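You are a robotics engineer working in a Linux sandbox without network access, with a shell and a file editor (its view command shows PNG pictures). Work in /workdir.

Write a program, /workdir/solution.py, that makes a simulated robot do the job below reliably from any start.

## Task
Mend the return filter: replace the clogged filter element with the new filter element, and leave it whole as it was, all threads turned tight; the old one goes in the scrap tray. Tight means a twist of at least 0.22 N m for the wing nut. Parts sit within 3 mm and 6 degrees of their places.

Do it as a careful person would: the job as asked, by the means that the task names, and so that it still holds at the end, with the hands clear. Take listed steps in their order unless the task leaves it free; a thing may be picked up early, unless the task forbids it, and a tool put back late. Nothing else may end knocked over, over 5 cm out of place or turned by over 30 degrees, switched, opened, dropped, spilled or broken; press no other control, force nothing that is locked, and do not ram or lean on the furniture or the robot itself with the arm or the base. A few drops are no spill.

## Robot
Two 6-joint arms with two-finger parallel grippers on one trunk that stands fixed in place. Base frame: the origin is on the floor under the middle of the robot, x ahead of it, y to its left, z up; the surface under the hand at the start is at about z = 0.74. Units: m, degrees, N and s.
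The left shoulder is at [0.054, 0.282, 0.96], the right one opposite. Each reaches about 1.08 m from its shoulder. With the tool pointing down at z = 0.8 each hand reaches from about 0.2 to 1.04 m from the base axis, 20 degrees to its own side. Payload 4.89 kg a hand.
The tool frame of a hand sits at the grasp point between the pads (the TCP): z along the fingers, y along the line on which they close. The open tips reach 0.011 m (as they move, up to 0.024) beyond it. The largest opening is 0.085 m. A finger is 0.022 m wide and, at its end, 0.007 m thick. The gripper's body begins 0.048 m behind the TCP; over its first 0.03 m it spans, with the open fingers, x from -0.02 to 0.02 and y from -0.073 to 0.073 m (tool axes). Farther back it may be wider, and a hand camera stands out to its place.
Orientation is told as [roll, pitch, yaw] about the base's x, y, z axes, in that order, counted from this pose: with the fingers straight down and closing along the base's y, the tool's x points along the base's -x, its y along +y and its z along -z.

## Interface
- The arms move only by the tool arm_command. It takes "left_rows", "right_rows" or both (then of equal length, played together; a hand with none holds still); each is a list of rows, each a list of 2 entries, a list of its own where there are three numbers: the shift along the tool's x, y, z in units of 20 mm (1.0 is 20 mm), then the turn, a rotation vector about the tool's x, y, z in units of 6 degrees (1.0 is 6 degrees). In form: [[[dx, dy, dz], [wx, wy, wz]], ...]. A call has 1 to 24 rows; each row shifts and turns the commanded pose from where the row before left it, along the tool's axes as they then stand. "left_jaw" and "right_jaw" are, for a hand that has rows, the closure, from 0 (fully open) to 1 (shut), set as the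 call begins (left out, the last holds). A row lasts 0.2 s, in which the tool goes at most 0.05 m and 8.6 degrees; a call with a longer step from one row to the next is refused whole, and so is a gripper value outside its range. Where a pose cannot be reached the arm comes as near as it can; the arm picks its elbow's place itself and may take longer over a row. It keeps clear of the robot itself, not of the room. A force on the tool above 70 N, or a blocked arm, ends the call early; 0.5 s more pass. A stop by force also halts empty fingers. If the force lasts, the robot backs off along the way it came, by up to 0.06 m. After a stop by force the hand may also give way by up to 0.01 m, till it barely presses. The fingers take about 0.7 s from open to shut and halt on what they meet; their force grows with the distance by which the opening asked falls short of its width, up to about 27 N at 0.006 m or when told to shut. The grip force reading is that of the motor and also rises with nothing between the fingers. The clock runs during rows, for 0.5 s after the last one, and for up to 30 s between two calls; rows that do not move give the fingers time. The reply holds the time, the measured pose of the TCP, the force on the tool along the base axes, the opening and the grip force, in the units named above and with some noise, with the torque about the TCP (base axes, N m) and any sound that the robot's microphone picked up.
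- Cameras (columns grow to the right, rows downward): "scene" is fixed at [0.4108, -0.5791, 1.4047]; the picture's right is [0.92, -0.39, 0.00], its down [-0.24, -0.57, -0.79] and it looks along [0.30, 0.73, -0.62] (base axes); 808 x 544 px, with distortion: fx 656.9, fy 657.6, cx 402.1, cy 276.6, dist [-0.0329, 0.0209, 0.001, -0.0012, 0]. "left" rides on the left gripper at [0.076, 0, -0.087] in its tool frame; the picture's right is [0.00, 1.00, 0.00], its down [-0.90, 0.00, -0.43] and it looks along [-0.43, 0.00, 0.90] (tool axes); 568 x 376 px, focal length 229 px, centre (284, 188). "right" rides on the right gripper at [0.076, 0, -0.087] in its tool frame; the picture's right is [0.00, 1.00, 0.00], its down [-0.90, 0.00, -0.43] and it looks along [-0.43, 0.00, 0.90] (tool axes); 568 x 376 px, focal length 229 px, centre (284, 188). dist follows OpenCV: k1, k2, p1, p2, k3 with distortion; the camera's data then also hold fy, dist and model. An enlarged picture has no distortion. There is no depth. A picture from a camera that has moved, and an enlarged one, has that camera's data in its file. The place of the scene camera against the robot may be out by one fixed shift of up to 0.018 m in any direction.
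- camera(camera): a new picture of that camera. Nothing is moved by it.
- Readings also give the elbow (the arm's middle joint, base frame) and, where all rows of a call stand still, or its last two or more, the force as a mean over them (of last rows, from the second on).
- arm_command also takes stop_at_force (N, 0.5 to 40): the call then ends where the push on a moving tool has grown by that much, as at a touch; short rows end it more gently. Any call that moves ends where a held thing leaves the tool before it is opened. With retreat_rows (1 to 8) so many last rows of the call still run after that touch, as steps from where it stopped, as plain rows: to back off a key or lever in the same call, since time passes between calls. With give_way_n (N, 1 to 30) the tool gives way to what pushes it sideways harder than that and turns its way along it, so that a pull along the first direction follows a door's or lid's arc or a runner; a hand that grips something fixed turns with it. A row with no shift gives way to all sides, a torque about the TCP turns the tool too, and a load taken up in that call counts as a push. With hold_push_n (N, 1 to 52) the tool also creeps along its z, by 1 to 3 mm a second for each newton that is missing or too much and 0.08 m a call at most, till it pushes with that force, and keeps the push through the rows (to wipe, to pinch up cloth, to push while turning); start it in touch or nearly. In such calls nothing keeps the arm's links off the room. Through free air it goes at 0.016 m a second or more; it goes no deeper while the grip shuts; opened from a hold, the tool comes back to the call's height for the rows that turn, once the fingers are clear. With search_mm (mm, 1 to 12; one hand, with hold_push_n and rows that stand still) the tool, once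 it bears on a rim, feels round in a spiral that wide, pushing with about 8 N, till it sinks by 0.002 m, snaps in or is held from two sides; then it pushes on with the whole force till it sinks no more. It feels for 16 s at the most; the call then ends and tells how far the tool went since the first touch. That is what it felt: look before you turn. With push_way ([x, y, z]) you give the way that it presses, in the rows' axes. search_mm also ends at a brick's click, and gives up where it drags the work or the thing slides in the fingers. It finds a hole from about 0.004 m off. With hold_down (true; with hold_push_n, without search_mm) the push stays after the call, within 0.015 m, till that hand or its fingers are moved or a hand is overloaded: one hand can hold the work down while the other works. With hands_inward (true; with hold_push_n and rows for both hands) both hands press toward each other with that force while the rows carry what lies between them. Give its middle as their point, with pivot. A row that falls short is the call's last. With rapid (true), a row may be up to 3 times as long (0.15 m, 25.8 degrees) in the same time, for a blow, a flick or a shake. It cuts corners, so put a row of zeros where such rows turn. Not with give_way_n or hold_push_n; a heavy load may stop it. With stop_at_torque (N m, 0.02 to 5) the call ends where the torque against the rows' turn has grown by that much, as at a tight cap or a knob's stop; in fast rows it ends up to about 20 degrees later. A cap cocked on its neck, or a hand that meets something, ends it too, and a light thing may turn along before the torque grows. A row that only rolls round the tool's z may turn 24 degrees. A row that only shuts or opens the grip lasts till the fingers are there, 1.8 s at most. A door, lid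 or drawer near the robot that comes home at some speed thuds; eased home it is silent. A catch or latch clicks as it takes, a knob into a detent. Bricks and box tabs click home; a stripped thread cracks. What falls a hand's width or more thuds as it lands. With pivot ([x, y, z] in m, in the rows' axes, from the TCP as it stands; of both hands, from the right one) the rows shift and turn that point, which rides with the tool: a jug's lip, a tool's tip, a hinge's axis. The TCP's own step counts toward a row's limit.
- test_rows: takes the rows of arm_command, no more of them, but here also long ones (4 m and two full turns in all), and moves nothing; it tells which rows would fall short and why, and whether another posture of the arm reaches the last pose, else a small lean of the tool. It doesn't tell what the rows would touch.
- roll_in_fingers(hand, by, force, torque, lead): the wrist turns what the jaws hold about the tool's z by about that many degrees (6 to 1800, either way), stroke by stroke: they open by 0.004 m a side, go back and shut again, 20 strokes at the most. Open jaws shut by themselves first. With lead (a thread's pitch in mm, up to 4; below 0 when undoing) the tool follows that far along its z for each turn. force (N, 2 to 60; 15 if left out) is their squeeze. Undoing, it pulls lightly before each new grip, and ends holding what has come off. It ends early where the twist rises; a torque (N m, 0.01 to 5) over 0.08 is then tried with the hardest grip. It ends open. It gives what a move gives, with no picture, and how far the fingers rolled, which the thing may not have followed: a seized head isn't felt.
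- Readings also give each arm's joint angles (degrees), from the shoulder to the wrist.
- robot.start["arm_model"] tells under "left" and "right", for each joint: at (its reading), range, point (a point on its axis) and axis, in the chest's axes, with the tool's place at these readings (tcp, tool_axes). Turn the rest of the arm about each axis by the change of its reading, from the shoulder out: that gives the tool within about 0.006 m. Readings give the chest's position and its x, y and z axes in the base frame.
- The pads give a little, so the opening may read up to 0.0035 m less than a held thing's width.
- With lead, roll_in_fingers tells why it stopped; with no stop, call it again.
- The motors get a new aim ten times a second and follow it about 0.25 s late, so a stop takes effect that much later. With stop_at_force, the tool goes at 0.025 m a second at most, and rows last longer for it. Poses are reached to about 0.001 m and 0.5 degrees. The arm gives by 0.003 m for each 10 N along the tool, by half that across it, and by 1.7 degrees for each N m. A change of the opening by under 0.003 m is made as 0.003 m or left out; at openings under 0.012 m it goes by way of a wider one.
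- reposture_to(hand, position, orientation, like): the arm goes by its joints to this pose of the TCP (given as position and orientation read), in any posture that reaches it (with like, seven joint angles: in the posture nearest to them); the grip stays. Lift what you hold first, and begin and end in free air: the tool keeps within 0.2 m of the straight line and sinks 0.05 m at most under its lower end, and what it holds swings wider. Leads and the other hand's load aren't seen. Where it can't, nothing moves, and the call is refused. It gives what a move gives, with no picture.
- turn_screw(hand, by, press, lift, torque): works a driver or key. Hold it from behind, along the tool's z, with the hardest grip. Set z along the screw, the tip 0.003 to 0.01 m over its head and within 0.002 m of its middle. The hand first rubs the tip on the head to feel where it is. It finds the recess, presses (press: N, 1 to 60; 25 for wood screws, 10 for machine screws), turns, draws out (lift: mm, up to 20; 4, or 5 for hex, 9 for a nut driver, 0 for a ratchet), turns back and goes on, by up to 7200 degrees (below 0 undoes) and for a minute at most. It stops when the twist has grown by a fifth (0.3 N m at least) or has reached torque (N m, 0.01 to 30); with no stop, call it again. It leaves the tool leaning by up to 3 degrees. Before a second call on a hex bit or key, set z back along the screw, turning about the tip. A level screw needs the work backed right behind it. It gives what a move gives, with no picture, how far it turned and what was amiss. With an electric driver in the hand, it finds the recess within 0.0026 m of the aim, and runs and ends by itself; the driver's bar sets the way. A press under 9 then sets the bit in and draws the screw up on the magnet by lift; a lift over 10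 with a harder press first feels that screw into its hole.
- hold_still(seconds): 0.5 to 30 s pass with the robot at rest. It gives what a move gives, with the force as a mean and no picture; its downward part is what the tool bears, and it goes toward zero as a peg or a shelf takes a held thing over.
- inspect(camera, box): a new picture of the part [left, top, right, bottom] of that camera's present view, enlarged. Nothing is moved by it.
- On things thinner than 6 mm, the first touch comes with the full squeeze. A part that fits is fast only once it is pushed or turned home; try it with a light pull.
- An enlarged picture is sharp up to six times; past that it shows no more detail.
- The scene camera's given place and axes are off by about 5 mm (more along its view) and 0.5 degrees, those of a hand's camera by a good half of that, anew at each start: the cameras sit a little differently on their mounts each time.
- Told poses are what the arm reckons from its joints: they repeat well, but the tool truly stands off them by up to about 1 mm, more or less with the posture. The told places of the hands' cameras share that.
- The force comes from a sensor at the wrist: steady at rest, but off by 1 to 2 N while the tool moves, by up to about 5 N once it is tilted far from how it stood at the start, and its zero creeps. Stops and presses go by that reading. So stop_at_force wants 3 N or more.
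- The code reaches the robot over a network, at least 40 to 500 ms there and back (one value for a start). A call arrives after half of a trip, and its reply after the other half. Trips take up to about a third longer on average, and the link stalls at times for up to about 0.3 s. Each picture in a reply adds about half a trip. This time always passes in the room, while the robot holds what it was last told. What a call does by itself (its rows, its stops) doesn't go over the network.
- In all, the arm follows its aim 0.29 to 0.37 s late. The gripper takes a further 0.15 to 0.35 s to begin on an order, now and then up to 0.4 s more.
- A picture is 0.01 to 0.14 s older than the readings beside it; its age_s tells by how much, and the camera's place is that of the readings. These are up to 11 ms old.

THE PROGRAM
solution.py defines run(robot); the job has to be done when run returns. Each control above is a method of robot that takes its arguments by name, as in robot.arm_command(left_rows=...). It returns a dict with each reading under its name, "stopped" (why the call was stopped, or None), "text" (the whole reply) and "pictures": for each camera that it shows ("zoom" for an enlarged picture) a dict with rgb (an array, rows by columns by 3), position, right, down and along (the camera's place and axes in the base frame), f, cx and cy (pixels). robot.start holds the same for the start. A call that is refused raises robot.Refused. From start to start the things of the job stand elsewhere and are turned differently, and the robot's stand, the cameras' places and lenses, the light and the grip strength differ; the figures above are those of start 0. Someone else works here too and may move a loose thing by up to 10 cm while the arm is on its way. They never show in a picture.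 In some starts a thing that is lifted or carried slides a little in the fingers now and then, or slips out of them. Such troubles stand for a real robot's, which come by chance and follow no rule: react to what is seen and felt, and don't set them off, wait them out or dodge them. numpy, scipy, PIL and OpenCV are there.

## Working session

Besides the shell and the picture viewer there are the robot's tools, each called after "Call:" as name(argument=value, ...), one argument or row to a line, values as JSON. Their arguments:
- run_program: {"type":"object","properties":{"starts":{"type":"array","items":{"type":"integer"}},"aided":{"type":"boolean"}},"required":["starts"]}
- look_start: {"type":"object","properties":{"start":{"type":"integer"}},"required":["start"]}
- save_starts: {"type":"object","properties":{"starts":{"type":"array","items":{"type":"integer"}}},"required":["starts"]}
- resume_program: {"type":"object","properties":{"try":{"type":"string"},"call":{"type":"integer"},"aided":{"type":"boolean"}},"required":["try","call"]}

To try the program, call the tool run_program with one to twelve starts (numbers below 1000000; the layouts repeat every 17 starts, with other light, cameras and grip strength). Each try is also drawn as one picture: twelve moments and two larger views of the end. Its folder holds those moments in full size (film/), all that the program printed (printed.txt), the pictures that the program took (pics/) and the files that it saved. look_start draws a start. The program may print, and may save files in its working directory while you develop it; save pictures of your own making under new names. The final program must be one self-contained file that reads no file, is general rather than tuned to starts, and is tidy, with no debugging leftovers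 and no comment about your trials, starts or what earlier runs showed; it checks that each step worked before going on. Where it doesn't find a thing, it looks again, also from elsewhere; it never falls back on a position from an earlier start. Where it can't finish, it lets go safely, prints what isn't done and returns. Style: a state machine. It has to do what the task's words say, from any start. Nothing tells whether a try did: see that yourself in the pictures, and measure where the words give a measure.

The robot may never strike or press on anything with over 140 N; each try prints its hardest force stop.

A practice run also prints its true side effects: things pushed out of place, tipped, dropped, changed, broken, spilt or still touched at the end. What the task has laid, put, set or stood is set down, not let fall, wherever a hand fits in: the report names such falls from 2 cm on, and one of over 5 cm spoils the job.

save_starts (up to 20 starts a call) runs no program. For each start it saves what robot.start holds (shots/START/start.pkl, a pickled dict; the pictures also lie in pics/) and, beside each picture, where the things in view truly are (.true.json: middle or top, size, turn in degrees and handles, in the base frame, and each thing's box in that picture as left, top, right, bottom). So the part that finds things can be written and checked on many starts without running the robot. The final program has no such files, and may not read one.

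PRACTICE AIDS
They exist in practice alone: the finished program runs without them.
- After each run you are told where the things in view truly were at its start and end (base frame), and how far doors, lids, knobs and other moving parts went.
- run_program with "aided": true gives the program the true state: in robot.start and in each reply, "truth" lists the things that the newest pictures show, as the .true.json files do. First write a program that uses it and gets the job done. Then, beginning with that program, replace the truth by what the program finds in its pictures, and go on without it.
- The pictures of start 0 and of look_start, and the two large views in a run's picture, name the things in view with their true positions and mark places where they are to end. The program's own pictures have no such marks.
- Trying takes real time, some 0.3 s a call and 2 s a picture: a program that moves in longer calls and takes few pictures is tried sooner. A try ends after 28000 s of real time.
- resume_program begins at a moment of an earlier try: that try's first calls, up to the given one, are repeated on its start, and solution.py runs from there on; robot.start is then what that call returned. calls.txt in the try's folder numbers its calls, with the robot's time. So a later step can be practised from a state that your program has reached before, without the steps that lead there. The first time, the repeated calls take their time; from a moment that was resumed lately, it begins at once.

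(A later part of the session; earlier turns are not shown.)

Call:
run_program(
  starts=[0,1,2,3,5,6,9,10,15,16],
  aided=true,
)

```text
start 0: the program ran to its end; ended at 1378 s after 956 calls; force stops 0; side effects: none; picture: runs/012_start0/film.png
truly, at the start (base frame, m): new filter element middle [0.828, 0.149, 0.762], turned 99.0 degrees; filter housing middle [0.685, 0.04, 0.82], turned -90.0 degrees; sealing collar middle [0.685, 0.04, 0.866], turned -90.0 degrees; wing nut middle [0.685, 0.04, 0.879], turned -90.0 degrees; filter scrap top [0.725, -0.185, 0.744], turned -90.0 degrees; scrap tray middle [0.725, -0.185, 0.757], turned -90.0 degrees; filter head middle [0.685, 0.04, 0.814], turned -90.0 degrees
truly, at the end (base frame, m): filter housing middle [0.685, 0.039, 0.82], turned -90.0 degrees; sealing collar middle [0.685, 0.04, 0.866], turned -90.0 degrees; wing nut middle [0.685, 0.04, 0.879], turned 82.0 degrees; clogged filter element middle [0.724, -0.185, 0.766], turned -90.0 degrees; filter scrap top [0.725, -0.185, 0.744], turned -90.0 degrees; scrap tray middle [0.725, -0.185, 0.757], turned -90.0 degrees
BUILD: the new filter element has shifted in the fingers
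BUILD: the new filter element has shifted in the fingers
BUILD: the element spring has shifted in the fingers
BUILD: the element spring has shifted in the fingers
BUILD: the element spring has shifted in the fingers
BUILD: the element spring has shifted in the fingers
BUILD: the filter housing is no longer where it was
BUILD: the wing nut has shifted in the fingers
BUILD: the wing nut has shifted in the fingers
BUILD: the wing nut has shifted in the fingers
BUILD: the wing nut has shifted in the fingers
BUILD: the wing nut has shifted in the fingers
BUILD: the wing nut has shifted in the fingers
TIGHTEN: the wing nut doesn't get tight
TIGHTEN: the wing nut doesn't get tight
Not done: the wing nut hasn't been tightened.

start 1: the program ran to its end; ended at 2425 s after 1481 calls; force stops 0; side effects: none; picture: runs/012_start1/film.png
truly, at the start (base frame, m): new filter element middle [0.707, 0.223, 0.762], turned -97.0 degrees; filter housing middle [0.835, 0.09, 0.82], turned -90.0 degrees; sealing collar middle [0.835, 0.09, 0.866], turned -90.0 degrees; wing nut middle [0.835, 0.09, 0.879], turned -90.0 degrees; filter scrap top [0.875, -0.135, 0.744], turned -90.0 degrees
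truly, at the end (base frame, m): filter housing middle [0.835, 0.089, 0.82], turned -90.0 degrees; sealing collar middle [0.835, 0.089, 0.866], turned -90.0 degrees; wing nut middle [0.835, 0.09, 0.879], turned -99.0 degrees; clogged filter element middle [0.873, -0.135, 0.766], turned -90.0 degrees; filter scrap top [0.875, -0.135, 0.744], turned -90.0 degrees
BUILD: the new filter element has shifted in the fingers
BUILD: the wing nut has shifted in the fingers
BUILD: the wing nut has shifted in the fingers
BUILD: the wing nut has shifted in the fingers
BUILD: the wing nut has shifted in the fingers
BUILD: the wing nut has shifted in the fingers
BUILD: the wing nut has shifted in the fingers
BUILD: the wing nut has shifted in the fingers
BUILD: the wing nut has shifted in the fingers
TIGHTEN: the wing nut doesn't get tight
TIGHTEN: the wing nut doesn't get tight
TIGHTEN: the wing nut doesn't get tight
TIGHTEN: the wing nut doesn't get tight
TIGHTEN: the wing nut doesn't get tight
TIGHTEN: the wing nut doesn't get tight
Not done: the wing nut hasn't been tightened.

start 2: the program ran to its end; ended at 2566 s after 2002 calls; force stops 0; side effects: none; picture: runs/012_start2/film.png
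truly, at the start (base frame, m): new filter element middle [0.833, 0.162, 0.762], turned -88.0 degrees; filter housing middle [0.835, 0.04, 0.82], turned -90.0 degrees; sealing collar middle [0.835, 0.04, 0.866], turned -90.0 degrees; wing nut middle [0.835, 0.04, 0.879], turned -90.0 degrees; filter scrap top [0.875, -0.185, 0.744], turned -90.0 degrees
truly, at the end (base frame, m): new filter element middle [0.836, 0.04, 0.807], turned -87.0 degrees; bypass disc middle [0.835, 0.04, 0.833], turned -94.0 degrees; magnet ring middle [0.835, 0.04, 0.841], turned -89.0 degrees; element spring middle [0.836, 0.04, 0.851], turned -88.0 degrees; filter housing middle [0.836, 0.04, 0.82], turned -88.0 degrees; sealing collar middle [0.836, 0.04, 0.866], turned -90.0 degrees; wing nut middle [0.835, 0.04, 0.879], turned 93.0 degrees; clogged filter element middle [0.873, -0.185, 0.766], turned -90.0 degrees; filter scrap top [0.875, -0.185, 0.744], turned -90.0 degrees
UNDO: the wing nut slipped out
BUILD: the bypass disc is no longer where it was
BUILD: the element spring has shifted in the fingers
BUILD: the filter housing has shifted in the fingers
TIGHTEN: the wing nut doesn't get tight
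TIGHTEN: the wing nut doesn't get tight
TIGHTEN: the wing nut doesn't get tight
TIGHTEN: the wing nut doesn't get tight
TIGHTEN: the wing nut doesn't get tight
TIGHTEN: the wing nut doesn't get tight
TIGHTEN: the wing nut doesn't get tight
TIGHTEN: the wing nut doesn't get tight
TIGHTEN: the wing nut doesn't get tight
TIGHTEN: the wing nut doesn't get tight
TIGHTEN: the wing nut doesn't get tight
Not done: the wing nut hasn't been tightened.

start 3: the program ran to its end; ended at 1625 s after 1105 calls; force stops 0; side effects: none; picture: runs/012_start3/film.png
truly, at the start (base frame, m): new filter element middle [0.802, 0.306, 0.762], turned -41.0 degrees; filter housing middle [0.835, 0.09, 0.82], turned -90.0 degrees; sealing collar middle [0.835, 0.09, 0.866], turned -90.0 degrees; wing nut middle [0.835, 0.09, 0.879], turned -90.0 degrees; filter scrap top [0.875, -0.135, 0.744], turned -90.0 degrees
truly, at the end (base frame, m): filter housing middle [0.836, 0.09, 0.82], turned -90.0 degrees; sealing collar middle [0.836, 0.09, 0.866], turned -90.0 degrees; wing nut middle [0.835, 0.09, 0.879], turned 88.0 degrees; clogged filter element middle [0.874, -0.135, 0.766], turned -90.0 degrees; filter scrap top [0.875, -0.135, 0.744], turned -90.0 degrees
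BUILD: the bypass disc has shifted in the fingers
BUILD: the element spring has shifted in the fingers
BUILD: the element spring has shifted in the fingers
BUILD: the element spring has shifted in the fingers
BUILD: the element spring has shifted in the fingers
BUILD: the element spring has shifted in the fingers
BUILD: the element spring has shifted in the fingers
BUILD: the element spring has shifted in the fingers
BUILD: the element spring has shifted in the fingers
BUILD: the element spring has shifted in the fingers
BUILD: the filter housing has shifted in the fingers
BUILD: the wing nut has shifted in the fingers
TIGHTEN: the wing nut doesn't get tight
TIGHTEN: the wing nut doesn't get tight
TIGHTEN: the wing nut doesn't get tight
Not done: the wing nut hasn't been tightened.

start 5: the program ran to its end; ended at 1089 s after 873 calls; force stops 0; side effects: none; picture: runs/012_start5/film.png
truly, at the start (base frame, m): new filter element middle [0.646, 0.044, 0.762], turned 147.0 degrees; filter housing middle [0.735, -0.01, 0.82], turned -90.0 degrees; sealing collar middle [0.735, -0.01, 0.866], turned -90.0 degrees; wing nut middle [0.735, -0.01, 0.879], turned -90.0 degrees; filter scrap top [0.775, -0.235, 0.744], turned -90.0 degrees; scrap tray middle [0.775, -0.235, 0.757], turned -90.0 degrees; filter head middle [0.735, -0.01, 0.814], turned -90.0 degrees
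truly, at the end (base frame, m): new filter element middle [0.735, -0.01, 0.807], turned 147.0 degrees; filter housing middle [0.735, -0.01, 0.82], turned -91.0 degrees; sealing collar middle [0.735, -0.01, 0.866], turned -91.0 degrees; wing nut middle [0.735, -0.01, 0.879], turned -128.0 degrees; clogged filter element middle [0.774, -0.235, 0.766], turned -90.0 degrees; filter scrap top [0.775, -0.235, 0.744], turned -90.0 degrees; scrap tray middle [0.775, -0.235, 0.757], turned -90.0 degrees
TIGHTEN: the wing nut doesn't get tight
TIGHTEN: the wing nut doesn't get tight
TIGHTEN: the wing nut doesn't get tight
The filter is mended, and the clogged element is in the scrap tray.

start 6: the program ran to its end; ended at 1219 s after 713 calls; force stops 0; side effects: none; picture: runs/012_start6/film.png
truly, at the start (base frame, m): new filter element middle [0.67, 0.345, 0.762], turned 1.0 degrees; filter housing middle [0.685, 0.09, 0.82], turned -90.0 degrees; sealing collar middle [0.685, 0.09, 0.866], turned -90.0 degrees; wing nut middle [0.685, 0.09, 0.879], turned -90.0 degrees; filter scrap top [0.725, -0.135, 0.744], turned -90.0 degrees; scrap tray middle [0.725, -0.135, 0.757], turned -90.0 degrees; filter head middle [0.685, 0.09, 0.814], turned -90.0 degrees
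truly, at the end (base frame, m): filter housing middle [0.685, 0.09, 0.82], turned -90.0 degrees; sealing collar middle [0.685, 0.09, 0.866], turned -90.0 degrees; wing nut middle [0.685, 0.09, 0.887], turned -91.0 degrees; clogged filter element middle [0.724, -0.135, 0.766], turned -90.0 degrees; filter scrap top [0.725, -0.135, 0.744], turned -90.0 degrees
BUILD: the sealing collar has shifted in the fingers
BUILD: the wing nut has shifted in the fingers
BUILD: the wing nut has shifted in the fingers
BUILD: the wing nut has shifted in the fingers
BUILD: the wing nut has shifted in the fingers
BUILD: the wing nut has shifted in the fingers
BUILD: the wing nut has shifted in the fingers
BUILD: the wing nut has shifted in the fingers
BUILD: the wing nut has shifted in the fingers
BUILD: the wing nut has shifted in the fingers
BUILD: the wing nut has shifted in the fingers
BUILD: the wing nut has shifted in the fingers
BUILD: the wing nut has shifted in the fingers
BUILD: the wing nut has shifted in the fingers
BUILD: the wing nut has shifted in the fingers
Not done: the wing nut isn't in its place.
Not done: the wing nut hasn't been tightened.

start 9: the program ran to its end; ended at 2264 s after 1574 calls; force stops 0; side effects: none; picture: runs/012_start9/film.png
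truly, at the start (base frame, m): new filter element middle [0.787, 0.287, 0.762], turned -25.0 degrees; filter housing middle [0.785, -0.01, 0.82], turned -90.0 degrees; sealing collar middle [0.785, -0.01, 0.866], turned -90.0 degrees; wing nut middle [0.785, -0.01, 0.879], turned -90.0 degrees; filter scrap top [0.825, -0.235, 0.744], turned -90.0 degrees; scrap tray middle [0.825, -0.235, 0.757], turned -90.0 degrees
truly, at the end (base frame, m): new filter element middle [0.786, -0.011, 0.807], turned -25.0 degrees; bypass disc middle [0.786, -0.01, 0.833], turned -89.0 degrees; magnet ring middle [0.786, -0.01, 0.841], turned -89.0 degrees; element spring middle [0.786, -0.011, 0.851], turned -94.0 degrees; filter housing middle [0.786, -0.011, 0.82], turned -90.0 degrees; sealing collar middle [0.786, -0.011, 0.866], turned -90.0 degrees; wing nut middle [0.785, -0.01, 0.879], turned -90.0 degrees; clogged filter element middle [0.824, -0.235, 0.766], turned -90.0 degrees; filter scrap top [0.825, -0.235, 0.744], turned -90.0 degrees
BUILD: the new filter element is no longer where it was
BUILD: the wing nut has shifted in the fingers
BUILD: the wing nut has shifted in the fingers
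BUILD: the wing nut has shifted in the fingers
BUILD: the wing nut has shifted in the fingers
BUILD: the wing nut has shifted in the fingers
BUILD: the wing nut has shifted in the fingers
BUILD: the wing nut has shifted in the fingers
TIGHTEN: the wing nut doesn't get tight
TIGHTEN: the wing nut doesn't get tight
TIGHTEN: the wing nut doesn't get tight
TIGHTEN: the wing nut doesn't get tight
TIGHTEN: the wing nut doesn't get tight
TIGHTEN: the wing nut doesn't get tight
TIGHTEN: the wing nut doesn't get tight
Not done: the wing nut hasn't been tightened.

start 10: the program ran to its end; ended at 1074 s after 827 calls; force stops 0; side effects: none; picture: runs/012_start10/film.png
truly, at the start (base frame, m): new filter element middle [0.803, 0.201, 0.762], turned -127.0 degrees; filter housing middle [0.735, -0.06, 0.82], turned -90.0 degrees; sealing collar middle [0.735, -0.06, 0.866], turned -90.0 degrees; wing nut middle [0.735, -0.06, 0.879], turned -90.0 degrees; filter scrap top [0.775, -0.285, 0.744], turned -90.0 degrees; scrap tray middle [0.775, -0.285, 0.757], turned -90.0 degrees; filter head middle [0.735, -0.06, 0.814], turned -90.0 degrees
truly, at the end (base frame, m): new filter element middle [0.736, -0.06, 0.807], turned -129.0 degrees; bypass disc middle [0.736, -0.059, 0.833], turned -90.0 degrees; magnet ring middle [0.736, -0.059, 0.841], turned -90.0 degrees; element spring middle [0.736, -0.06, 0.851], turned -90.0 degrees; filter housing middle [0.736, -0.06, 0.82], turned -90.0 degrees; sealing collar middle [0.736, -0.06, 0.866], turned -90.0 degrees; wing nut middle [0.685, 0.059, 0.749], turned 139.0 degrees; clogged filter element middle [0.774, -0.284, 0.766], turned -90.0 degrees; filter scrap top [0.775, -0.285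, 0.744], turned -90.0 degrees; scrap tray middle [0.775, -0.285, 0.757], turned -90.0 degrees
STRIP: the sealing collar slipped out
BUILD: the left arm was stopped in row 6 (left hand): the held thing left the tool; the commanded pose is now the measured one
BUILD: the new filter element has shifted in the fingers
BUILD: the new filter element slipped out
BUILD: the element spring doesn't go down on the stud
BUILD: the filter housing doesn't go down on the stud
BUILD: the wing nut has shifted in the fingers
BUILD: the wing nut slipped out
RECOVER: the wing nut is not to be seen
BUILD: the wing nut is not to be seen
BUILD: the wing nut is not to be seen
BUILD: the wing nut is not to be seen
BUILD: the wing nut is not to be seen
BUILD: the wing nut is not to be seen
BUILD: the wing nut is not to be seen
Not done: the wing nut isn't in its place.
Not done: the wing nut hasn't been tightened.

start 15: the program ran to its end; ended at 817 s after 674 calls; force stops 0; side effects: filter magnet on the floor; picture: runs/012_start15/film.png
truly, at the start (base frame, m): new filter element middle [0.869, 0.311, 0.762], turned 1.0 degrees; filter housing middle [0.885, 0.09, 0.82], turned -90.0 degrees; sealing collar middle [0.885, 0.09, 0.866], turned -90.0 degrees; wing nut middle [0.885, 0.09, 0.879], turned -90.0 degrees; filter scrap top [0.925, -0.135, 0.744], turned -90.0 degrees
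truly, at the end (base frame, m): new filter element middle [0.885, 0.09, 0.807], turned 1.0 degrees; bypass disc middle [0.885, 0.089, 0.833], turned -91.0 degrees; magnet ring middle [-0.342, 1.912, 0.016], turned -53.0 degrees; element spring middle [0.76, 0.292, 0.746], turned -95.0 degrees; filter housing middle [0.63, 0.132, 0.783], turned -90.0 degrees; sealing collar middle [0.77, 0.201, 0.743], turned -90.0 degrees; wing nut middle [0.741, 0.019, 0.749], turned -88.0 degrees; clogged filter element middle [0.923, -0.136, 0.766], turned -90.0 degrees; filter scrap top [0.925, -0.135, 0.744], turned -90.0 degrees
STRIP: the magnet ring slipped out
BUILD: the magnet ring has shifted in the fingers
RECOVER: the magnet ring slipped out
RECOVER: the magnet ring is not to be seen
BUILD: the magnet ring is not to be seen
BUILD: the magnet ring is not to be seen
BUILD: the magnet ring is not to be seen
BUILD: the magnet ring is not to be seen
BUILD: the magnet ring is not to be seen
BUILD: the magnet ring is not to be seen
BUILD: the magnet ring is not to be seen
BUILD: the magnet ring is not to be seen
BUILD: the magnet ring is not to be seen
BUILD: the magnet ring is not to be seen
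BUILD: the magnet ring is not to be seen
Not done: the magnet ring isn't in its place.
Not done: the element spring isn't in its place.
Not done: the filter housing isn't in its place.
Not done: the sealing collar isn't in its place.
Not done: the wing nut isn't in its place.
Not done: the wing nut hasn't been tightened.

start 16: the program ran to its end; ended at 947 s after 717 calls; force stops 0; side effects: none; picture: runs/012_start16/film.png
truly, at the start (base frame, m): new filter element middle [0.732, 0.038, 0.762], turned -16.0 degrees; filter housing middle [0.835, -0.06, 0.82], turned -90.0 degrees; sealing collar middle [0.835, -0.06, 0.866], turned -90.0 degrees; wing nut middle [0.835, -0.06, 0.879], turned -90.0 degrees; filter scrap top [0.875, -0.285, 0.744], turned -90.0 degrees; filter head middle [0.835, -0.06, 0.814], turned -90.0 degrees
truly, at the end (base frame, m): new filter element middle [0.836, -0.06, 0.807], turned -16.0 degrees; bypass disc middle [0.836, -0.06, 0.833], turned -157.0 degrees; magnet ring middle [0.836, -0.059, 0.841], turned -90.0 degrees; element spring middle [0.725, -0.26, 0.749], turned -164.0 degrees; filter housing middle [0.581, 0.06, 0.783], turned -90.0 degrees; sealing collar middle [0.669, -0.061, 0.743], turned -90.0 degrees; wing nut middle [0.71, -0.163, 0.749], turned -90.0 degrees; clogged filter element middle [0.872, -0.285, 0.766], turned -90.0 degrees; filter scrap top [0.875, -0.285, 0.744], turned -90.0 degrees
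STRIP: the element spring slipped out
RECOVER: the element spring is not to be seen
BUILD: the bypass disc slipped out
BUILD: the element spring is not to be seen
BUILD: the element spring is not to be seen
BUILD: the element spring is not to be seen
BUILD: the element spring is not to be seen
BUILD: the element spring is not to be seen
BUILD: the element spring is not to be seen
BUILD: the element spring is not to be seen
BUILD: the element spring is not to be seen
BUILD: the element spring is not to be seen
BUILD: the element spring is not to be seen
BUILD: the element spring is not to be seen
BUILD: the element spring is not to be seen
Not done: the element spring isn't in its place.
Not done: the filter housing isn't in its place.
Not done: the sealing collar isn't in its place.
Not done: the wing nut isn't in its place.
Not done: the wing nut hasn't been tightened.
```

```bash
cd /workdir; for s in 0 1 2 3 5; do echo "== $s"; grep -B1 'check_hold' runs/012_start$s/log.txt | grep -v '^--' | paste - - | sed -E 's/ +FIT ([A-Z]+) (z[0-9]+) (score=[0-9.]+) c=\[[^]]*\] dg=(\[[^]]*\]).*tilt ([0-9]+|None)?\s+check_hold [a-z ]+(True|False) HOLD tool=/\1 \2 \3 \4 T\5 \6 /; s/ +/ /g' | cut -c1-150; done
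```

```text
== 0
NUT z24 score=0.23 [0.18 2.58 0. ] T0 False [-0.11 0.06 32.68] free: score 0.76 d=[-1.06 -0.2 -4.05] tilt=0.8
COLLAR z28 score=0.91 [-0.11 0.1 0. ] T0 True [-0.88 0.64 26.1 ] free: score 0.95 d=[ 0.32 0.11 -0.32] tilt=-0.7
HOUSING z32 score=0.64 [0.35 0.2 0. ] T0 True [-0.57 0.84 72.6 ] free: score 0.80 d=[ 0.02 0.25 -0.41] tilt=0.0
SPRING z36 score=0.75 [ 0.26 -0.2 0. ] T1 True [-0.16 1.35 26.1 ] free: score 0.72 d=[-1.07 -0.11 1.01] tilt=1.1
MAGNET z40 score=0.86 [-0.33 0.39 0. ] T0 True [-0.26 0.58 25.2 ] free: score 0.85 d=[ 0.45 0.39 -0.18] tilt=-0.4
BYPASS z44 score=0.69 [ 0.2 -0.2 0. ] T0 True [ 0.44 1.07 24. ] free: score 0.86 d=[ 0.15 -0.21 -0.63] tilt=-0.2
ELEM z48 score=0.90 [ 0.17 -0.53 0. ] T0 True [ 0.52 1.13 51.8 ] free: score 0.90 d=[-0.15 -0.53 -0.02] tilt=-0.0
ELEM z54 score=0.55 [ 0.79 -0.51 0. ] T0 False [ 0.01 1.02 51.2 ] free: score 0.89 d=[ 0.18 -0.44 -0.97] tilt=-0.2
ELEM z55 score=0.56 [ 1.04 -0.3 0. ] T0 False [ 0.01 1.02 51.2 ] free: score 0.89 d=[ 0.17 -0.26 -1.14] tilt=-0.2
ELEM z60 score=0.89 [-0.35 0.62 0. ] T0 False [ 0.1 0.77 50.9 ] free: score 0.89 d=[ 0.39 0.62 -0.05] tilt=-0.1
ELEM z61 score=0.73 [0.08 0.22 0. ] T0 True [ 0.1 0.77 50.9 ] free: score 0.89 d=[ 0.29 0.23 -0.49] tilt=-0.3
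ELEM z66 score=0.89 [-0.64 0.13 0. ] T0 True [-0.37 1.08 51.5 ] free: score 0.88 d=[0.52 0.13 0.17] tilt=-0.2
BYPASS z71 score=0.71 [ 0.02 -0.32 0. ] T0 True [ 0.45 0.96 23.9 ] free: score 0.86 d=[ 0.26 -0.34 -0.56] tilt=-0.3
MAGNET z76 score=0.90 [-0.31 0.44 0. ] T0 True [-0.24 0.75 24.8 ] free: score 0.90 d=[ 0.48 0.44 -0.3 ] tilt=-0.3
SPRING z81 score=0.69 [-1.23 0.34 0. ] T0 False [-0.2 0.91 25.9 ] free: score 0.68 d=[-1.28 0.51 1.47] tilt=1.0
SPRING z82 score=0.67 [-1. -0.05 0. ] T0 False [-0.2 0.91 25.9 ] free: score 0.69 d=[-1.71 0.17 1.65] tilt=1.6
SPRING z87 score=0.70 [-0.67 0.34 0. ] T0 False [-0.26 0.87 25.7 ] free: score 0.68 d=[-0.42 0.35 1.41] tilt=0.8
SPRING z88 score=0.68 [-1.33 0.1 0. ] T0 False [-0.26 0.87 25.7 ] free: score 0.69 d=[-1.18 0.35 1.38] tilt=1.5
SPRING z93 score=0.71 [-1.32 0.26 0. ] T0 False [-0.41 0.85 26.4 ] free: score 0.70 d=[-1.14 0.44 1.33] tilt=1.8
SPRING z94 score=0.69 [-1.28 -0.36 0. ] T0 False [-0.41 0.85 26.4 ] free: score 0.71 d=[-1.41 -0.1 1.55] tilt=1.9
SPRING z99 score=0.71 [-1.83 -0.1 0. ] T0 False [-0.81 1.01 26. ] free: score 0.71 d=[-0.8 0.09 1.64] tilt=0.8
SPRING z100 score=0.73 [-1.64 -0.17 0. ] T0 False [-0.81 1.01 26. ] free: score 0.73 d=[-1.15 0.42 2.14] tilt=1.2
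SPRING z105 score=0.71 [-0.53 -0.11 0. ] T0 True [ 0.14 0.94 25.5 ] free: score 0.69 d=[-2.25 0.08 1.87] tilt=0.7
HOUSING z115 score=0.67 [-0.02 0.65 0. ] T0 True [-0.78 0.92 72.5 ] free: score 0.81 d=[-0.33 0.65 0.4 ] tilt=-0.1
COLLAR z120 score=0.94 [0.07 0.41 0. ] T0 True [ 0.13 0.47 26. ] free: score 0.94 d=[ 0.19 0.42 -0.38] tilt=-0.4
NUT z126 score=0.78 [0.32 1.41 0. ] T0 False [ 0.07 0.3 26.9 ] free: score 0.73 d=[-1.14 -0.31 -0.37] tilt=0.1
NUT z127 score=0.80 [0.4 1.23 0. ] T0 False [ 0.07 0.3 26.9 ] free: score 0.76 d=[-0.77 -0.42 -0.67] tilt=-0.0
NUT z133 score=0.81 [0.17 1.18 0. ] T0 False [-0.29 0.25 26.9 ] free: score 0.75 d=[-0.89 -0.17 -0.4 ] tilt=0.4
NUT z134 score=0.83 [0.41 0.82 0. ] T0 False [-0.29 0.25 26.9 ] free: score 0.77 d=[-0.64 -0.42 -0.24] tilt=0.3
NUT z140 score=0.78 [0.09 1.59 0. ] T0 False [-0.14 0.27 27.6 ] free: score 0.74 d=[-1.18 -0.09 -0.58] tilt=0.9
NUT z141 score=0.77 [0.35 1.38 0. ] T0 False [-0.14 0.27 27.6 ] free: score 0.72 d=[-0.9 -0.34 -0.69] tilt=0.6
NUT z147 score=0.80 [0.65 1.23 0. ] T0 False [-0.05 0.31 27. ] free: score 0.74 d=[-1.07 -0.65 -0.22] tilt=-0.1
NUT z148 score=0.82 [0.21 1.19 0. ] T0 False [-0.05 0.31 27. ] free: score 0.77 d=[-0.87 -0.2 -0.44] tilt=0.0
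NUT z154 score=0.79 [0.16 1.88 0. ] T1 False [ 0.24 0.27 27.4 ] free: score 0.76 d=[-1.43 -0.16 -0.63] tilt=0.7
NUT z155 score=0.82 [0.51 1.38 0. ] T1 False [ 0.24 0.27 27.4 ] free: score 0.76 d=[-1.3 -0.5 -0.12] tilt=0.1
NUT z161 score=0.77 [0.21 1.59 0. ] T1 False [-0.58 0.29 27.4 ] free: score 0.74 d=[-1.31 -0.21 -0.4 ] tilt=-0.2
NUT z162 score=0.80 [0.2 0.97 0. ] T0 False [-0.58 0.29 27.4 ] free: score 0.77 d=[-0.52 -0.19 -0.63] tilt=0.1
NUT z168 score=0.81 [0.1 0.14 0. ] T0 True [-0.1 0.16 27.5 ] free: score 0.76 d=[-0.07 -0.11 -0.09] tilt=0.3
== 1
NUT z24 score=0.08 [0.03 1.23 0. ] T0 False [-0.11 0.06 32.46] free: score 0.68 d=[-0.91 -0.1 -4.39] tilt=0.4
COLLAR z28 score=0.87 [0.4 0.09 0. ] T0 True [ 0.21 0.68 25.3 ] free: score 0.90 d=[ 0. 0.08 -0.59] tilt=-0.2
HOUSING z32 score=0.69 [-0.75 0.74 0. ] T0 False [-0.37 0.82 71.8 ] free: score 0.79 d=[ 1.11 0.7 -0.38] tilt=0.1
SPRING z36 score=0.72 [-0.25 0.68 0. ] T0 False [-0.19 0.14 25.5 ] free: score 0.71 d=[ 3.35 0.35 -4.71] tilt=-1.6
MAGNET z40 score=0.81 [ 0.2 -0.08 0. ] T0 True [-0.5 0.69 25.4 ] free: score 0.82 d=[-0.03 -0.1 -0.24] tilt=-0.5
BYPASS z44 score=0.58 [0.26 0.49 0. ] T0 True [-0.11 0.57 23.8 ] free: score 0.78 d=[ 0.14 0.46 -0.7 ] tilt=-0.3
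ELEM z48 score=0.86 [-0.22 0.63 0. ] T0 True [-0.2 0.61 50.9 ] free: score 0.85 d=[ 0.22 0.63 -0.01] tilt=0.0
ELEM z56 score=0.55 [0.19 0.05 0. ] T0 True [-0.64 -0.12 51.3 ] free: score 0.88 d=[ 1.12 0.04 -1.24] tilt=-0.1
ELEM z62 score=0.53 [0.78 0.1 0. ] T0 False [-0.08 0.63 51.3 ] free: score 0.86 d=[ 0.22 -0.02 -1.01] tilt=-0.1
ELEM z63 score=0.57 [0.51 0.06 0. ] T0 True [-0.08 0.63 51.3 ] free: score 0.87 d=[ 0.31 -0.04 -0.88] tilt=-0.1
ELEM z68 score=0.82 [-0.41 -0.35 0. ] T0 True [-0.23 0.55 51.2 ] free: score 0.83 d=[ 0.49 -0.35 -0.1 ] tilt=-0.1
BYPASS z73 score=0.72 [-0.23 0.12 0. ] T0 True [-0.54 0.46 23.7 ] free: score 0.83 d=[ 0.5 0.11 -0.42] tilt=-0.3
MAGNET z78 score=0.86 [-0.22 0.32 0. ] T0 True [ 0.01 0.64 24.9 ] free: score 0.81 d=[0.21 0.31 0.02] tilt=-0.2
SPRING z83 score=0.75 [-0.22 -0.13 0. ] T0 True [ 0.98 0.9 25.5 ] free: score 0.68 d=[ 0.59 -0.15 -0.54] tilt=-0.2
HOUSING z88 score=0.83 [-0.06 -0.47 0. ] T0 True [-0.32 0.73 72.3 ] free: score 0.85 d=[ 0.07 -0.48 -0.02] tilt=0.1
COLLAR z93 score=0.86 [ 0.34 -0.25 0. ] T0 True [ 0.12 0.88 25.9 ] free: score 0.89 d=[-0.04 -0.26 -0.42] tilt=-0.5
NUT z99 score=0.74 [-0.2 1.31 0. ] T0 False [-0.47 -0.19 27.6 ] free: score 0.71 d=[-0.65 0.18 -0.89] tilt=0.5
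NUT z100 score=0.72 [0.42 1.01 0. ] T0 False [-0.47 -0.19 27.6 ] free: score 0.70 d=[-0.55 -0.44 -0.6 ] tilt=0.0
NUT z106 score=0.75 [0.04 1.5 0. ] T0 False [-0.21 0.04 28. ] free: score 0.71 d=[-1.41 -0.04 -0.12] tilt=-0.3
NUT z107 score=0.71 [0.3 1.79 0. ] T0 False [-0.21 0.04 28. ] free: score 0.70 d=[-0.87 -0.33 -1.23] tilt=0.4
NUT z113 score=0.74 [-0.68 0.18 0. ] T0 False [ 0.63 -0.38 27.8 ] free: score 0.70 d=[ 0.28 0.66 -0.63] tilt=0.2
NUT z114 score=0.72 [0.03 0.36 0. ] T0 True [ 0.63 -0.38 27.8 ] free: score 0.73 d=[ 0.48 -0.06 -1.16] tilt=0.1
NUT z120 score=0.73 [1. 1.04 0. ] T0 False [-0.88 0.32 27.7 ] free: score 0.70 d=[-0.55 -1.03 -0.64] tilt=-0.0
NUT z121 score=0.72 [0.28 0.96 0. ] T0 False [-0.88 0.32 27.7 ] free: score 0.70 d=[-0.29 -0.31 -0.87] tilt=0.1
NUT z127 score=0.74 [0. 1.46 0. ] T0 False [-0.36 -0.02 27.2 ] free: score 0.70 d=[-1.36 0.01 -0.11] tilt=-0.4
NUT z128 score=0.76 [0.05 1.17 0. ] T0 False [-0.36 -0.02 27.2 ] free: score 0.72 d=[-0.68 -0.07 -0.65] tilt=0.1
NUT z134 score=0.73 [0.26 1.51 0. ] T0 False [-0.99 0.13 27.1 ] free: score 0.70 d=[-1.27 -0.25 -0.3 ] tilt=-0.3
NUT z135 score=0.75 [0.42 1.42 0. ] T0 False [-0.99 0.13 27.1 ] free: score 0.72 d=[-0.84 -0.43 -0.77] tilt=0.2
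NUT z141 score=0.75 [-0.25 1.07 0. ] T1 False [ 0.13 -0.25 27.4 ] free: score 0.70 d=[-1.19 0.25 0.18] tilt=-0.5
NUT z142 score=0.77 [0.22 0.87 0. ] T0 False [ 0.13 -0.25 27.4 ] free: score 0.71 d=[-0.81 -0.22 -0.07] tilt=0.3
NUT z148 score=0.74 [0.17 1.17 0. ] T1 False [ 0.42 0.06 27.7 ] free: score 0.69 d=[-0.52 -0.2 -0.91] tilt=0.8
NUT z149 score=0.77 [0.11 1.59 0. ] T1 False [ 0.42 0.06 27.7 ] free: score 0.71 d=[-1.28 -0.11 -0.43] tilt=0.6
NUT z155 score=0.71 [-0.25 0.26 0. ] T0 True [ 0.2 -0.19 27.9 ] free: score 0.68 d=[ 0.26 0.24 -0.72] tilt=0.1
== 2
COLLAR z30 score=0.85 [ 0.31 -0.01 0. ] T0 True [ 0.22 0.03 25.9 ] free: score 0.92 d=[ 0.08 -0.04 -0.57] tilt=-0.6
HOUSING z34 score=0.26 [-1.76 -0.18 0. ] T0 False [ 0.94 0.19 73.2 ] free: score 0.79 d=[-0.05 -0.27 3.09] tilt=0.1
SPRING z38 score=0.72 [-1.33 0.72 0. ] T0 False [-0.34 -0.54 25.3 ] free: score 0.70 d=[ 3.87 0.44 -4.26] tilt=-0.5
MAGNET z42 score=0.62 [0.27 0.04 0. ] T0 True [ 0.52 -0.22 25.4 ] free: score 0.75 d=[ 0.19 0.01 -0.62] tilt=-0.5
BYPASS z46 score=0.64 [0.25 0.05 0. ] T0 True [ 0.07 -0.08 24.4 ] free: score 0.78 d=[ 0.15 0.01 -0.68] tilt=-0.2
ELEM z50 score=0.80 [-0.3 -0.05 0. ] T0 True [ 0.43 -0.16 51.7 ] free: score 0.89 d=[ 0.62 -0.07 -0.41] tilt=-0.0
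ELEM z58 score=0.54 [-0.03 -0.38 0. ] T0 True [-0.81 0.62 51.3 ] free: score 0.87 d=[ 1.7 -0.46 -1.67] tilt=-0.0
ELEM z64 score=0.65 [-0.12 -0.27 0. ] T0 True [ 0.24 0.39 51.4 ] free: score 0.85 d=[ 0.44 -0.28 -0.63] tilt=-0.2
BYPASS z74 score=0.69 [-0.09 0.09 0. ] T0 True [-0.2 0.37 23.6 ] free: score 0.90 d=[ 0.53 -0.03 -0.69] tilt=-0.2
MAGNET z79 score=0.76 [0.08 0.03 0. ] T0 True [-0.44 0.17 25.2 ] free: score 0.84 d=[ 0.16 0.02 -0.39] tilt=-0.6
SPRING z84 score=0.71 [-2.05 -0.41 0. ] T0 False [-0.79 0.52 26.2 ] free: score 0.69 d=[-0.29 -0.15 1.06] tilt=1.0
SPRING z85 score=0.71 [-1.53 -0.31 0. ] T0 False [-0.79 0.52 26.2 ] free: score 0.68 d=[-0.65 0. 0.65] tilt=1.7
SPRING z90 score=0.70 [ 0.04 -0.11 0. ] T0 True [ 1.41 0.29 26. ] free: score 0.67 d=[-2.63 0.16 1.41] tilt=0.6
HOUSING z95 score=0.41 [-0.46 0.11 0. ] T0 False [ 0.88 -0.26 72.8 ] free: score 0.72 d=[0.13 0.1 0.63] tilt=0.1
HOUSING z96 score=0.70 [0.47 0.47 0. ] T0 True [ 0.88 -0.26 72.8 ] free: score 0.79 d=[-0.18 0.45 -0.29] tilt=0.1
HOUSING z101 score=0.65 [-0.2 -0.19 0. ] T0 True [ 0.32 0.09 72.1 ] free: score 0.68 d=[ 0.34 -0.18 -0.16] tilt=0.1
COLLAR z106 score=0.93 [-0.18 0.27 0. ] T0 True [-0.23 0.09 25.8 ] free: score 0.92 d=[ 0.34 0.27 -0.22] tilt=-0.4
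NUT z112 score=0.70 [-0.2 -0.12 0. ] T0 True [-0.04 -0.48 27.2 ] free: score 0.69 d=[ 0.87 0.17 -0.96] tilt=0.1
== 3
NUT z24 score=0.55 [-0.09 0.04 0. ] T0 True [-2.99 -0.23 33.08] free: score 0.74 d=[ 3.64 0.07 -4.39] tilt=0.2
COLLAR z28 score=0.90 [-0.11 -0.2 0. ] T0 True [-0.11 -0.12 25.3 ] free: score 0.93 d=[ 0.36 -0.2 -0.33] tilt=-0.5
HOUSING z32 score=0.38 [0.7 0.11 0. ] T0 False [-0.48 -0.16 72.5 ] free: score 0.81 d=[ 0.04 -0.01 -1.33] tilt=0.1
SPRING z36 score=0.71 [ 1.43 -0.83 0. ] T0 False [ 0.18 0.43 26. ] free: score 0.71 d=[-4.01 -0.63 3.39] tilt=-0.8
MAGNET z40 score=0.61 [ 0.15 -0.13 0. ] T0 True [-0.29 -0.3 25. ] free: score 0.80 d=[ 0.48 -0.15 -1.05] tilt=-0.4
BYPASS z44 score=0.67 [ 0.08 -0.85 0. ] T0 False [ 0. -0.2 24.1] free: score 0.84 d=[ 0.35 -0.88 -0.75] tilt=-0.1
ELEM z48 score=0.60 [-0.72 -0.19 0. ] T0 False [-0.17 -0.26 51.4 ] free: score 0.89 d=[ 1.29 -0.16 -0.86] tilt=-0.1
ELEM z56 score=0.66 [-0.87 -0.12 0. ] T0 False [-0.77 0.14 51.5 ] free: score 0.86 d=[ 1.56 -0.11 -0.87] tilt=0.1
ELEM z62 score=0.66 [-0.28 0.48 0. ] T0 True [-0.13 -0.68 51.4 ] free: score 0.88 d=[ 0.86 0.48 -0.72] tilt=-0.0
BYPASS z67 score=0.68 [-0.11 0.75 0. ] T0 False [-0.2 -0.87 23.2 ] free: score 0.83 d=[ 0.6 0.7 -0.82] tilt=0.0
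BYPASS z68 score=0.64 [0.33 0.1 0. ] T0 True [-0.2 -0.87 23.2 ] free: score 0.84 d=[ 0.13 0.05 -0.79] tilt=-0.1
BYPASS z73 score=0.78 [-0.4 -0.18 0. ] T0 True [-0.86 -0.35 23.8 ] free: score 0.85 d=[ 0.71 -0.2 -0.47] tilt=-0.0
MAGNET z78 score=0.77 [0.25 0.03 0. ] T0 True [ 0.27 -0.22 25.5 ] free: score 0.84 d=[ 0.27 0.02 -0.79] tilt=-0.1
SPRING z83 score=0.71 [ 1.67 -0.34 0. ] T0 False [ 1.1 0. 25.7] free: score 0.67 d=[-3.71 -0.19 2.65] tilt=-0.4
SPRING z84 score=0.71 [ 0.04 -0.48 0. ] T0 True [ 1.1 0. 25.7] free: score 0.66 d=[-4.27 -0.32 3.52] tilt=-1.2
SPRING z89 score=0.69 [0.79 0.55 0. ] T0 False [ 1.38 -0.35 26.4 ] free: score 0.72 d=[-3.03 0.74 0.81] tilt=1.1
SPRING z90 score=0.74 [ 2.02 -0.01 0. ] T0 False [ 1.38 -0.35 26.4 ] free: score 0.70 d=[-2.49 0.1 0.56] tilt=1.5
SPRING z95 score=0.71 [1.19 0.27 0. ] T0 False [ 0.6 -0.68 25.8 ] free: score 0.71 d=[-2.39 0.4 1.51] tilt=1.2
SPRING z96 score=0.73 [-0.33 0.81 0. ] T0 False [ 0.6 -0.68 25.8 ] free: score 0.65 d=[-2.88 0.98 2.25] tilt=0.4
SPRING z101 score=0.73 [1.05 0.52 0. ] T0 False [ 1.49 -0.81 25.3 ] free: score 0.68 d=[-1.97 0.63 1.2 ] tilt=0.6
SPRING z102 score=0.72 [1.52 0.37 0. ] T0 False [ 1.49 -0.81 25.3 ] free: score 0.65 d=[-3.61 0.5 2.87] tilt=-0.1
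SPRING z107 score=0.76 [ 1.91 -0.02 0. ] T0 False [ 1.11 -0.28 25.7 ] free: score 0.72 d=[-2.62 0.08 0.93] tilt=1.0
SPRING z108 score=0.71 [1.78 0.25 0. ] T0 False [ 1.11 -0.28 25.7 ] free: score 0.69 d=[-2.59 0.38 0.98] tilt=1.7
SPRING z113 score=0.75 [1.14 0.3 0. ] T0 False [ 0.68 -0.63 25.9 ] free: score 0.74 d=[-1.88 0.42 0.89] tilt=1.2
SPRING z114 score=0.72 [0.88 0.82 0. ] T0 False [ 0.68 -0.63 25.9 ] free: score 0.72 d=[ 3.47 0.59 -4.48] tilt=-0.4
SPRING z119 score=0.74 [1.27 0.79 0. ] T0 False [ 0.73 -0.94 25.4 ] free: score 0.70 d=[-2. 0.85 0.88] tilt=1.2
SPRING z120 score=0.74 [-0.81 0.58 0. ] T0 False [ 0.73 -0.94 25.4 ] free: score 0.75 d=[ 3.56 0.45 -4.14] tilt=-2.3
SPRING z125 score=0.75 [0.99 0.39 0. ] T0 False [ 0.35 -0.63 25.2 ] free: score 0.70 d=[-1.64 0.53 0.8 ] tilt=0.9
SPRING z126 score=0.72 [-0.4 -0.14 0. ] T0 True [ 0.35 -0.63 25.2 ] free: score 0.70 d=[-3.86 0.04 3.57] tilt=-1.2
SPRING z131 score=0.75 [1.04 0.62 0. ] T0 False [ 0.51 -0.87 25.5 ] free: score 0.71 d=[-1.77 0.74 0.87] tilt=1.2
SPRING z132 score=0.72 [1.2 0.1 0. ] T0 False [ 0.51 -0.87 25.5 ] free: score 0.68 d=[-3.84 0.24 3.55] tilt=-1.2
SPRING z137 score=0.74 [-0.22 0.13 0. ] T0 True [ 0.25 -0.1 25.5 ] free: score 0.70 d=[-0.76 0.3 1.28] tilt=1.0
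HOUSING z142 score=0.65 [-0.64 0.34 0. ] T0 False [ 0.25 -0.26 72.6 ] free: score 0.85 d=[0.41 0.3 0.26] tilt=0.2
HOUSING z143 score=0.76 [ 0.06 -0.28 0. ] T0 True [ 0.25 -0.26 72.6 ] free: score 0.81 d=[ 0.22 -0.3 -0.3 ] tilt=0.2
HOUSING z148 score=0.53 [-0.17 0.3 0. ] T0 True [-0.62 -0.26 72.5 ] free: score 0.82 d=[ 0.61 0.15 -0.58] tilt=0.1
COLLAR z153 score=0.85 [-0. 0.4 0. ] T0 True [-0.12 -0.21 26.1 ] free: score 0.89 d=[ 0.46 0.41 -0.66] tilt=-0.6
NUT z159 score=0.74 [ 1.37 -1. 0. ] T0 False [ 0.33 0.96 27. ] free: score 0.71 d=[ 1.79 -1.38 -1.06] tilt=0.4
NUT z160 score=0.75 [ 1.75 -0.55 0. ] T0 False [ 0.33 0.96 27. ] free: score 0.74 d=[ 1.43 -1.76 -1.18] tilt=0.6
NUT z166 score=0.72 [0.28 0.23 0. ] T0 True [ 0.61 -0.06 27.5 ] free: score 0.73 d=[ 0.58 -0.29 -1.06] tilt=0.0
== 5
NUT z24 score=0.52 [ 0.18 -0.54 0. ] T0 True [-2.71 0.15 32.35] free: score 0.69 d=[ 3.69 -0.16 -3.7 ] tilt=0.0
COLLAR z28 score=0.77 [0.33 0.34 0. ] T0 True [ 0.08 -0.47 25.9 ] free: score 0.88 d=[ 0.15 0.35 -0.71] tilt=-0.7
HOUSING z32 score=0.51 [0.87 0.05 0. ] T0 False [ 0.59 -0.27 71.9 ] free: score 0.78 d=[ 0.1 0.04 -0.57] tilt=-0.0
SPRING z36 score=0.65 [-0.06 0.76 0. ] T0 False [ 0.4 -0.57 25.9 ] free: score 0.62 d=[-2.89 0.87 1.89] tilt=-0.4
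MAGNET z40 score=0.70 [ 0.39 -0.15 0. ] T0 True [ 0.02 -0.49 26. ] free: score 0.82 d=[-0.02 -0.17 -0.6 ] tilt=-0.5
BYPASS z44 score=0.83 [-0.16 -0.14 0. ] T0 True [ 0.18 -0.14 23.8 ] free: score 0.87 d=[ 0.16 -0.14 -0. ] tilt=-0.4
ELEM z48 score=0.73 [ 0.21 -0.54 0. ] T0 True [ 0.49 -0.14 51.5 ] free: score 0.86 d=[ 0.24 -0.54 -0.53] tilt=0.0
ELEM z54 score=0.76 [ 0.44 -0.14 0. ] T0 True [-0.32 -0.42 51.5 ] free: score 0.84 d=[-0.16 -0.03 -0.34] tilt=-0.1
BYPASS z59 score=0.67 [-0.11 -0.39 0. ] T0 True [ 0.74 -0. 24.3 ] free: score 0.77 d=[ 0.49 -0.44 -0.67] tilt=-0.1
MAGNET z64 score=0.73 [-0.23 -0.09 0. ] T0 True [ 0.18 -0.38 24.7 ] free: score 0.81 d=[ 0.43 -0.11 -0.35] tilt=-0.6
SPRING z69 score=0.68 [ 0.55 -0.3 0. ] T0 True [ 1.56 0.02 26. ] free: score 0.65 d=[ 2.21 -0.37 -4.62] tilt=-0.5
HOUSING z74 score=0.52 [-0.16 0.53 0. ] T0 True [ 0.85 -0.62 72.5 ] free: score 0.70 d=[-0.22 0.23 0.6 ] tilt=0.0
COLLAR z79 score=0.91 [ 0.2 -0.22 0. ] T0 True [-0.29 -0.54 26.5 ] free: score 0.89 d=[-0.13 -0.22 -0.08] tilt=-0.6
NUT z85 score=0.70 [ 0.14 -0.46 0. ] T1 True [-0.41 0.06 26.9 ] free: score 0.66 d=[ 0.84 -0.14 -0.49] tilt=0.2
```

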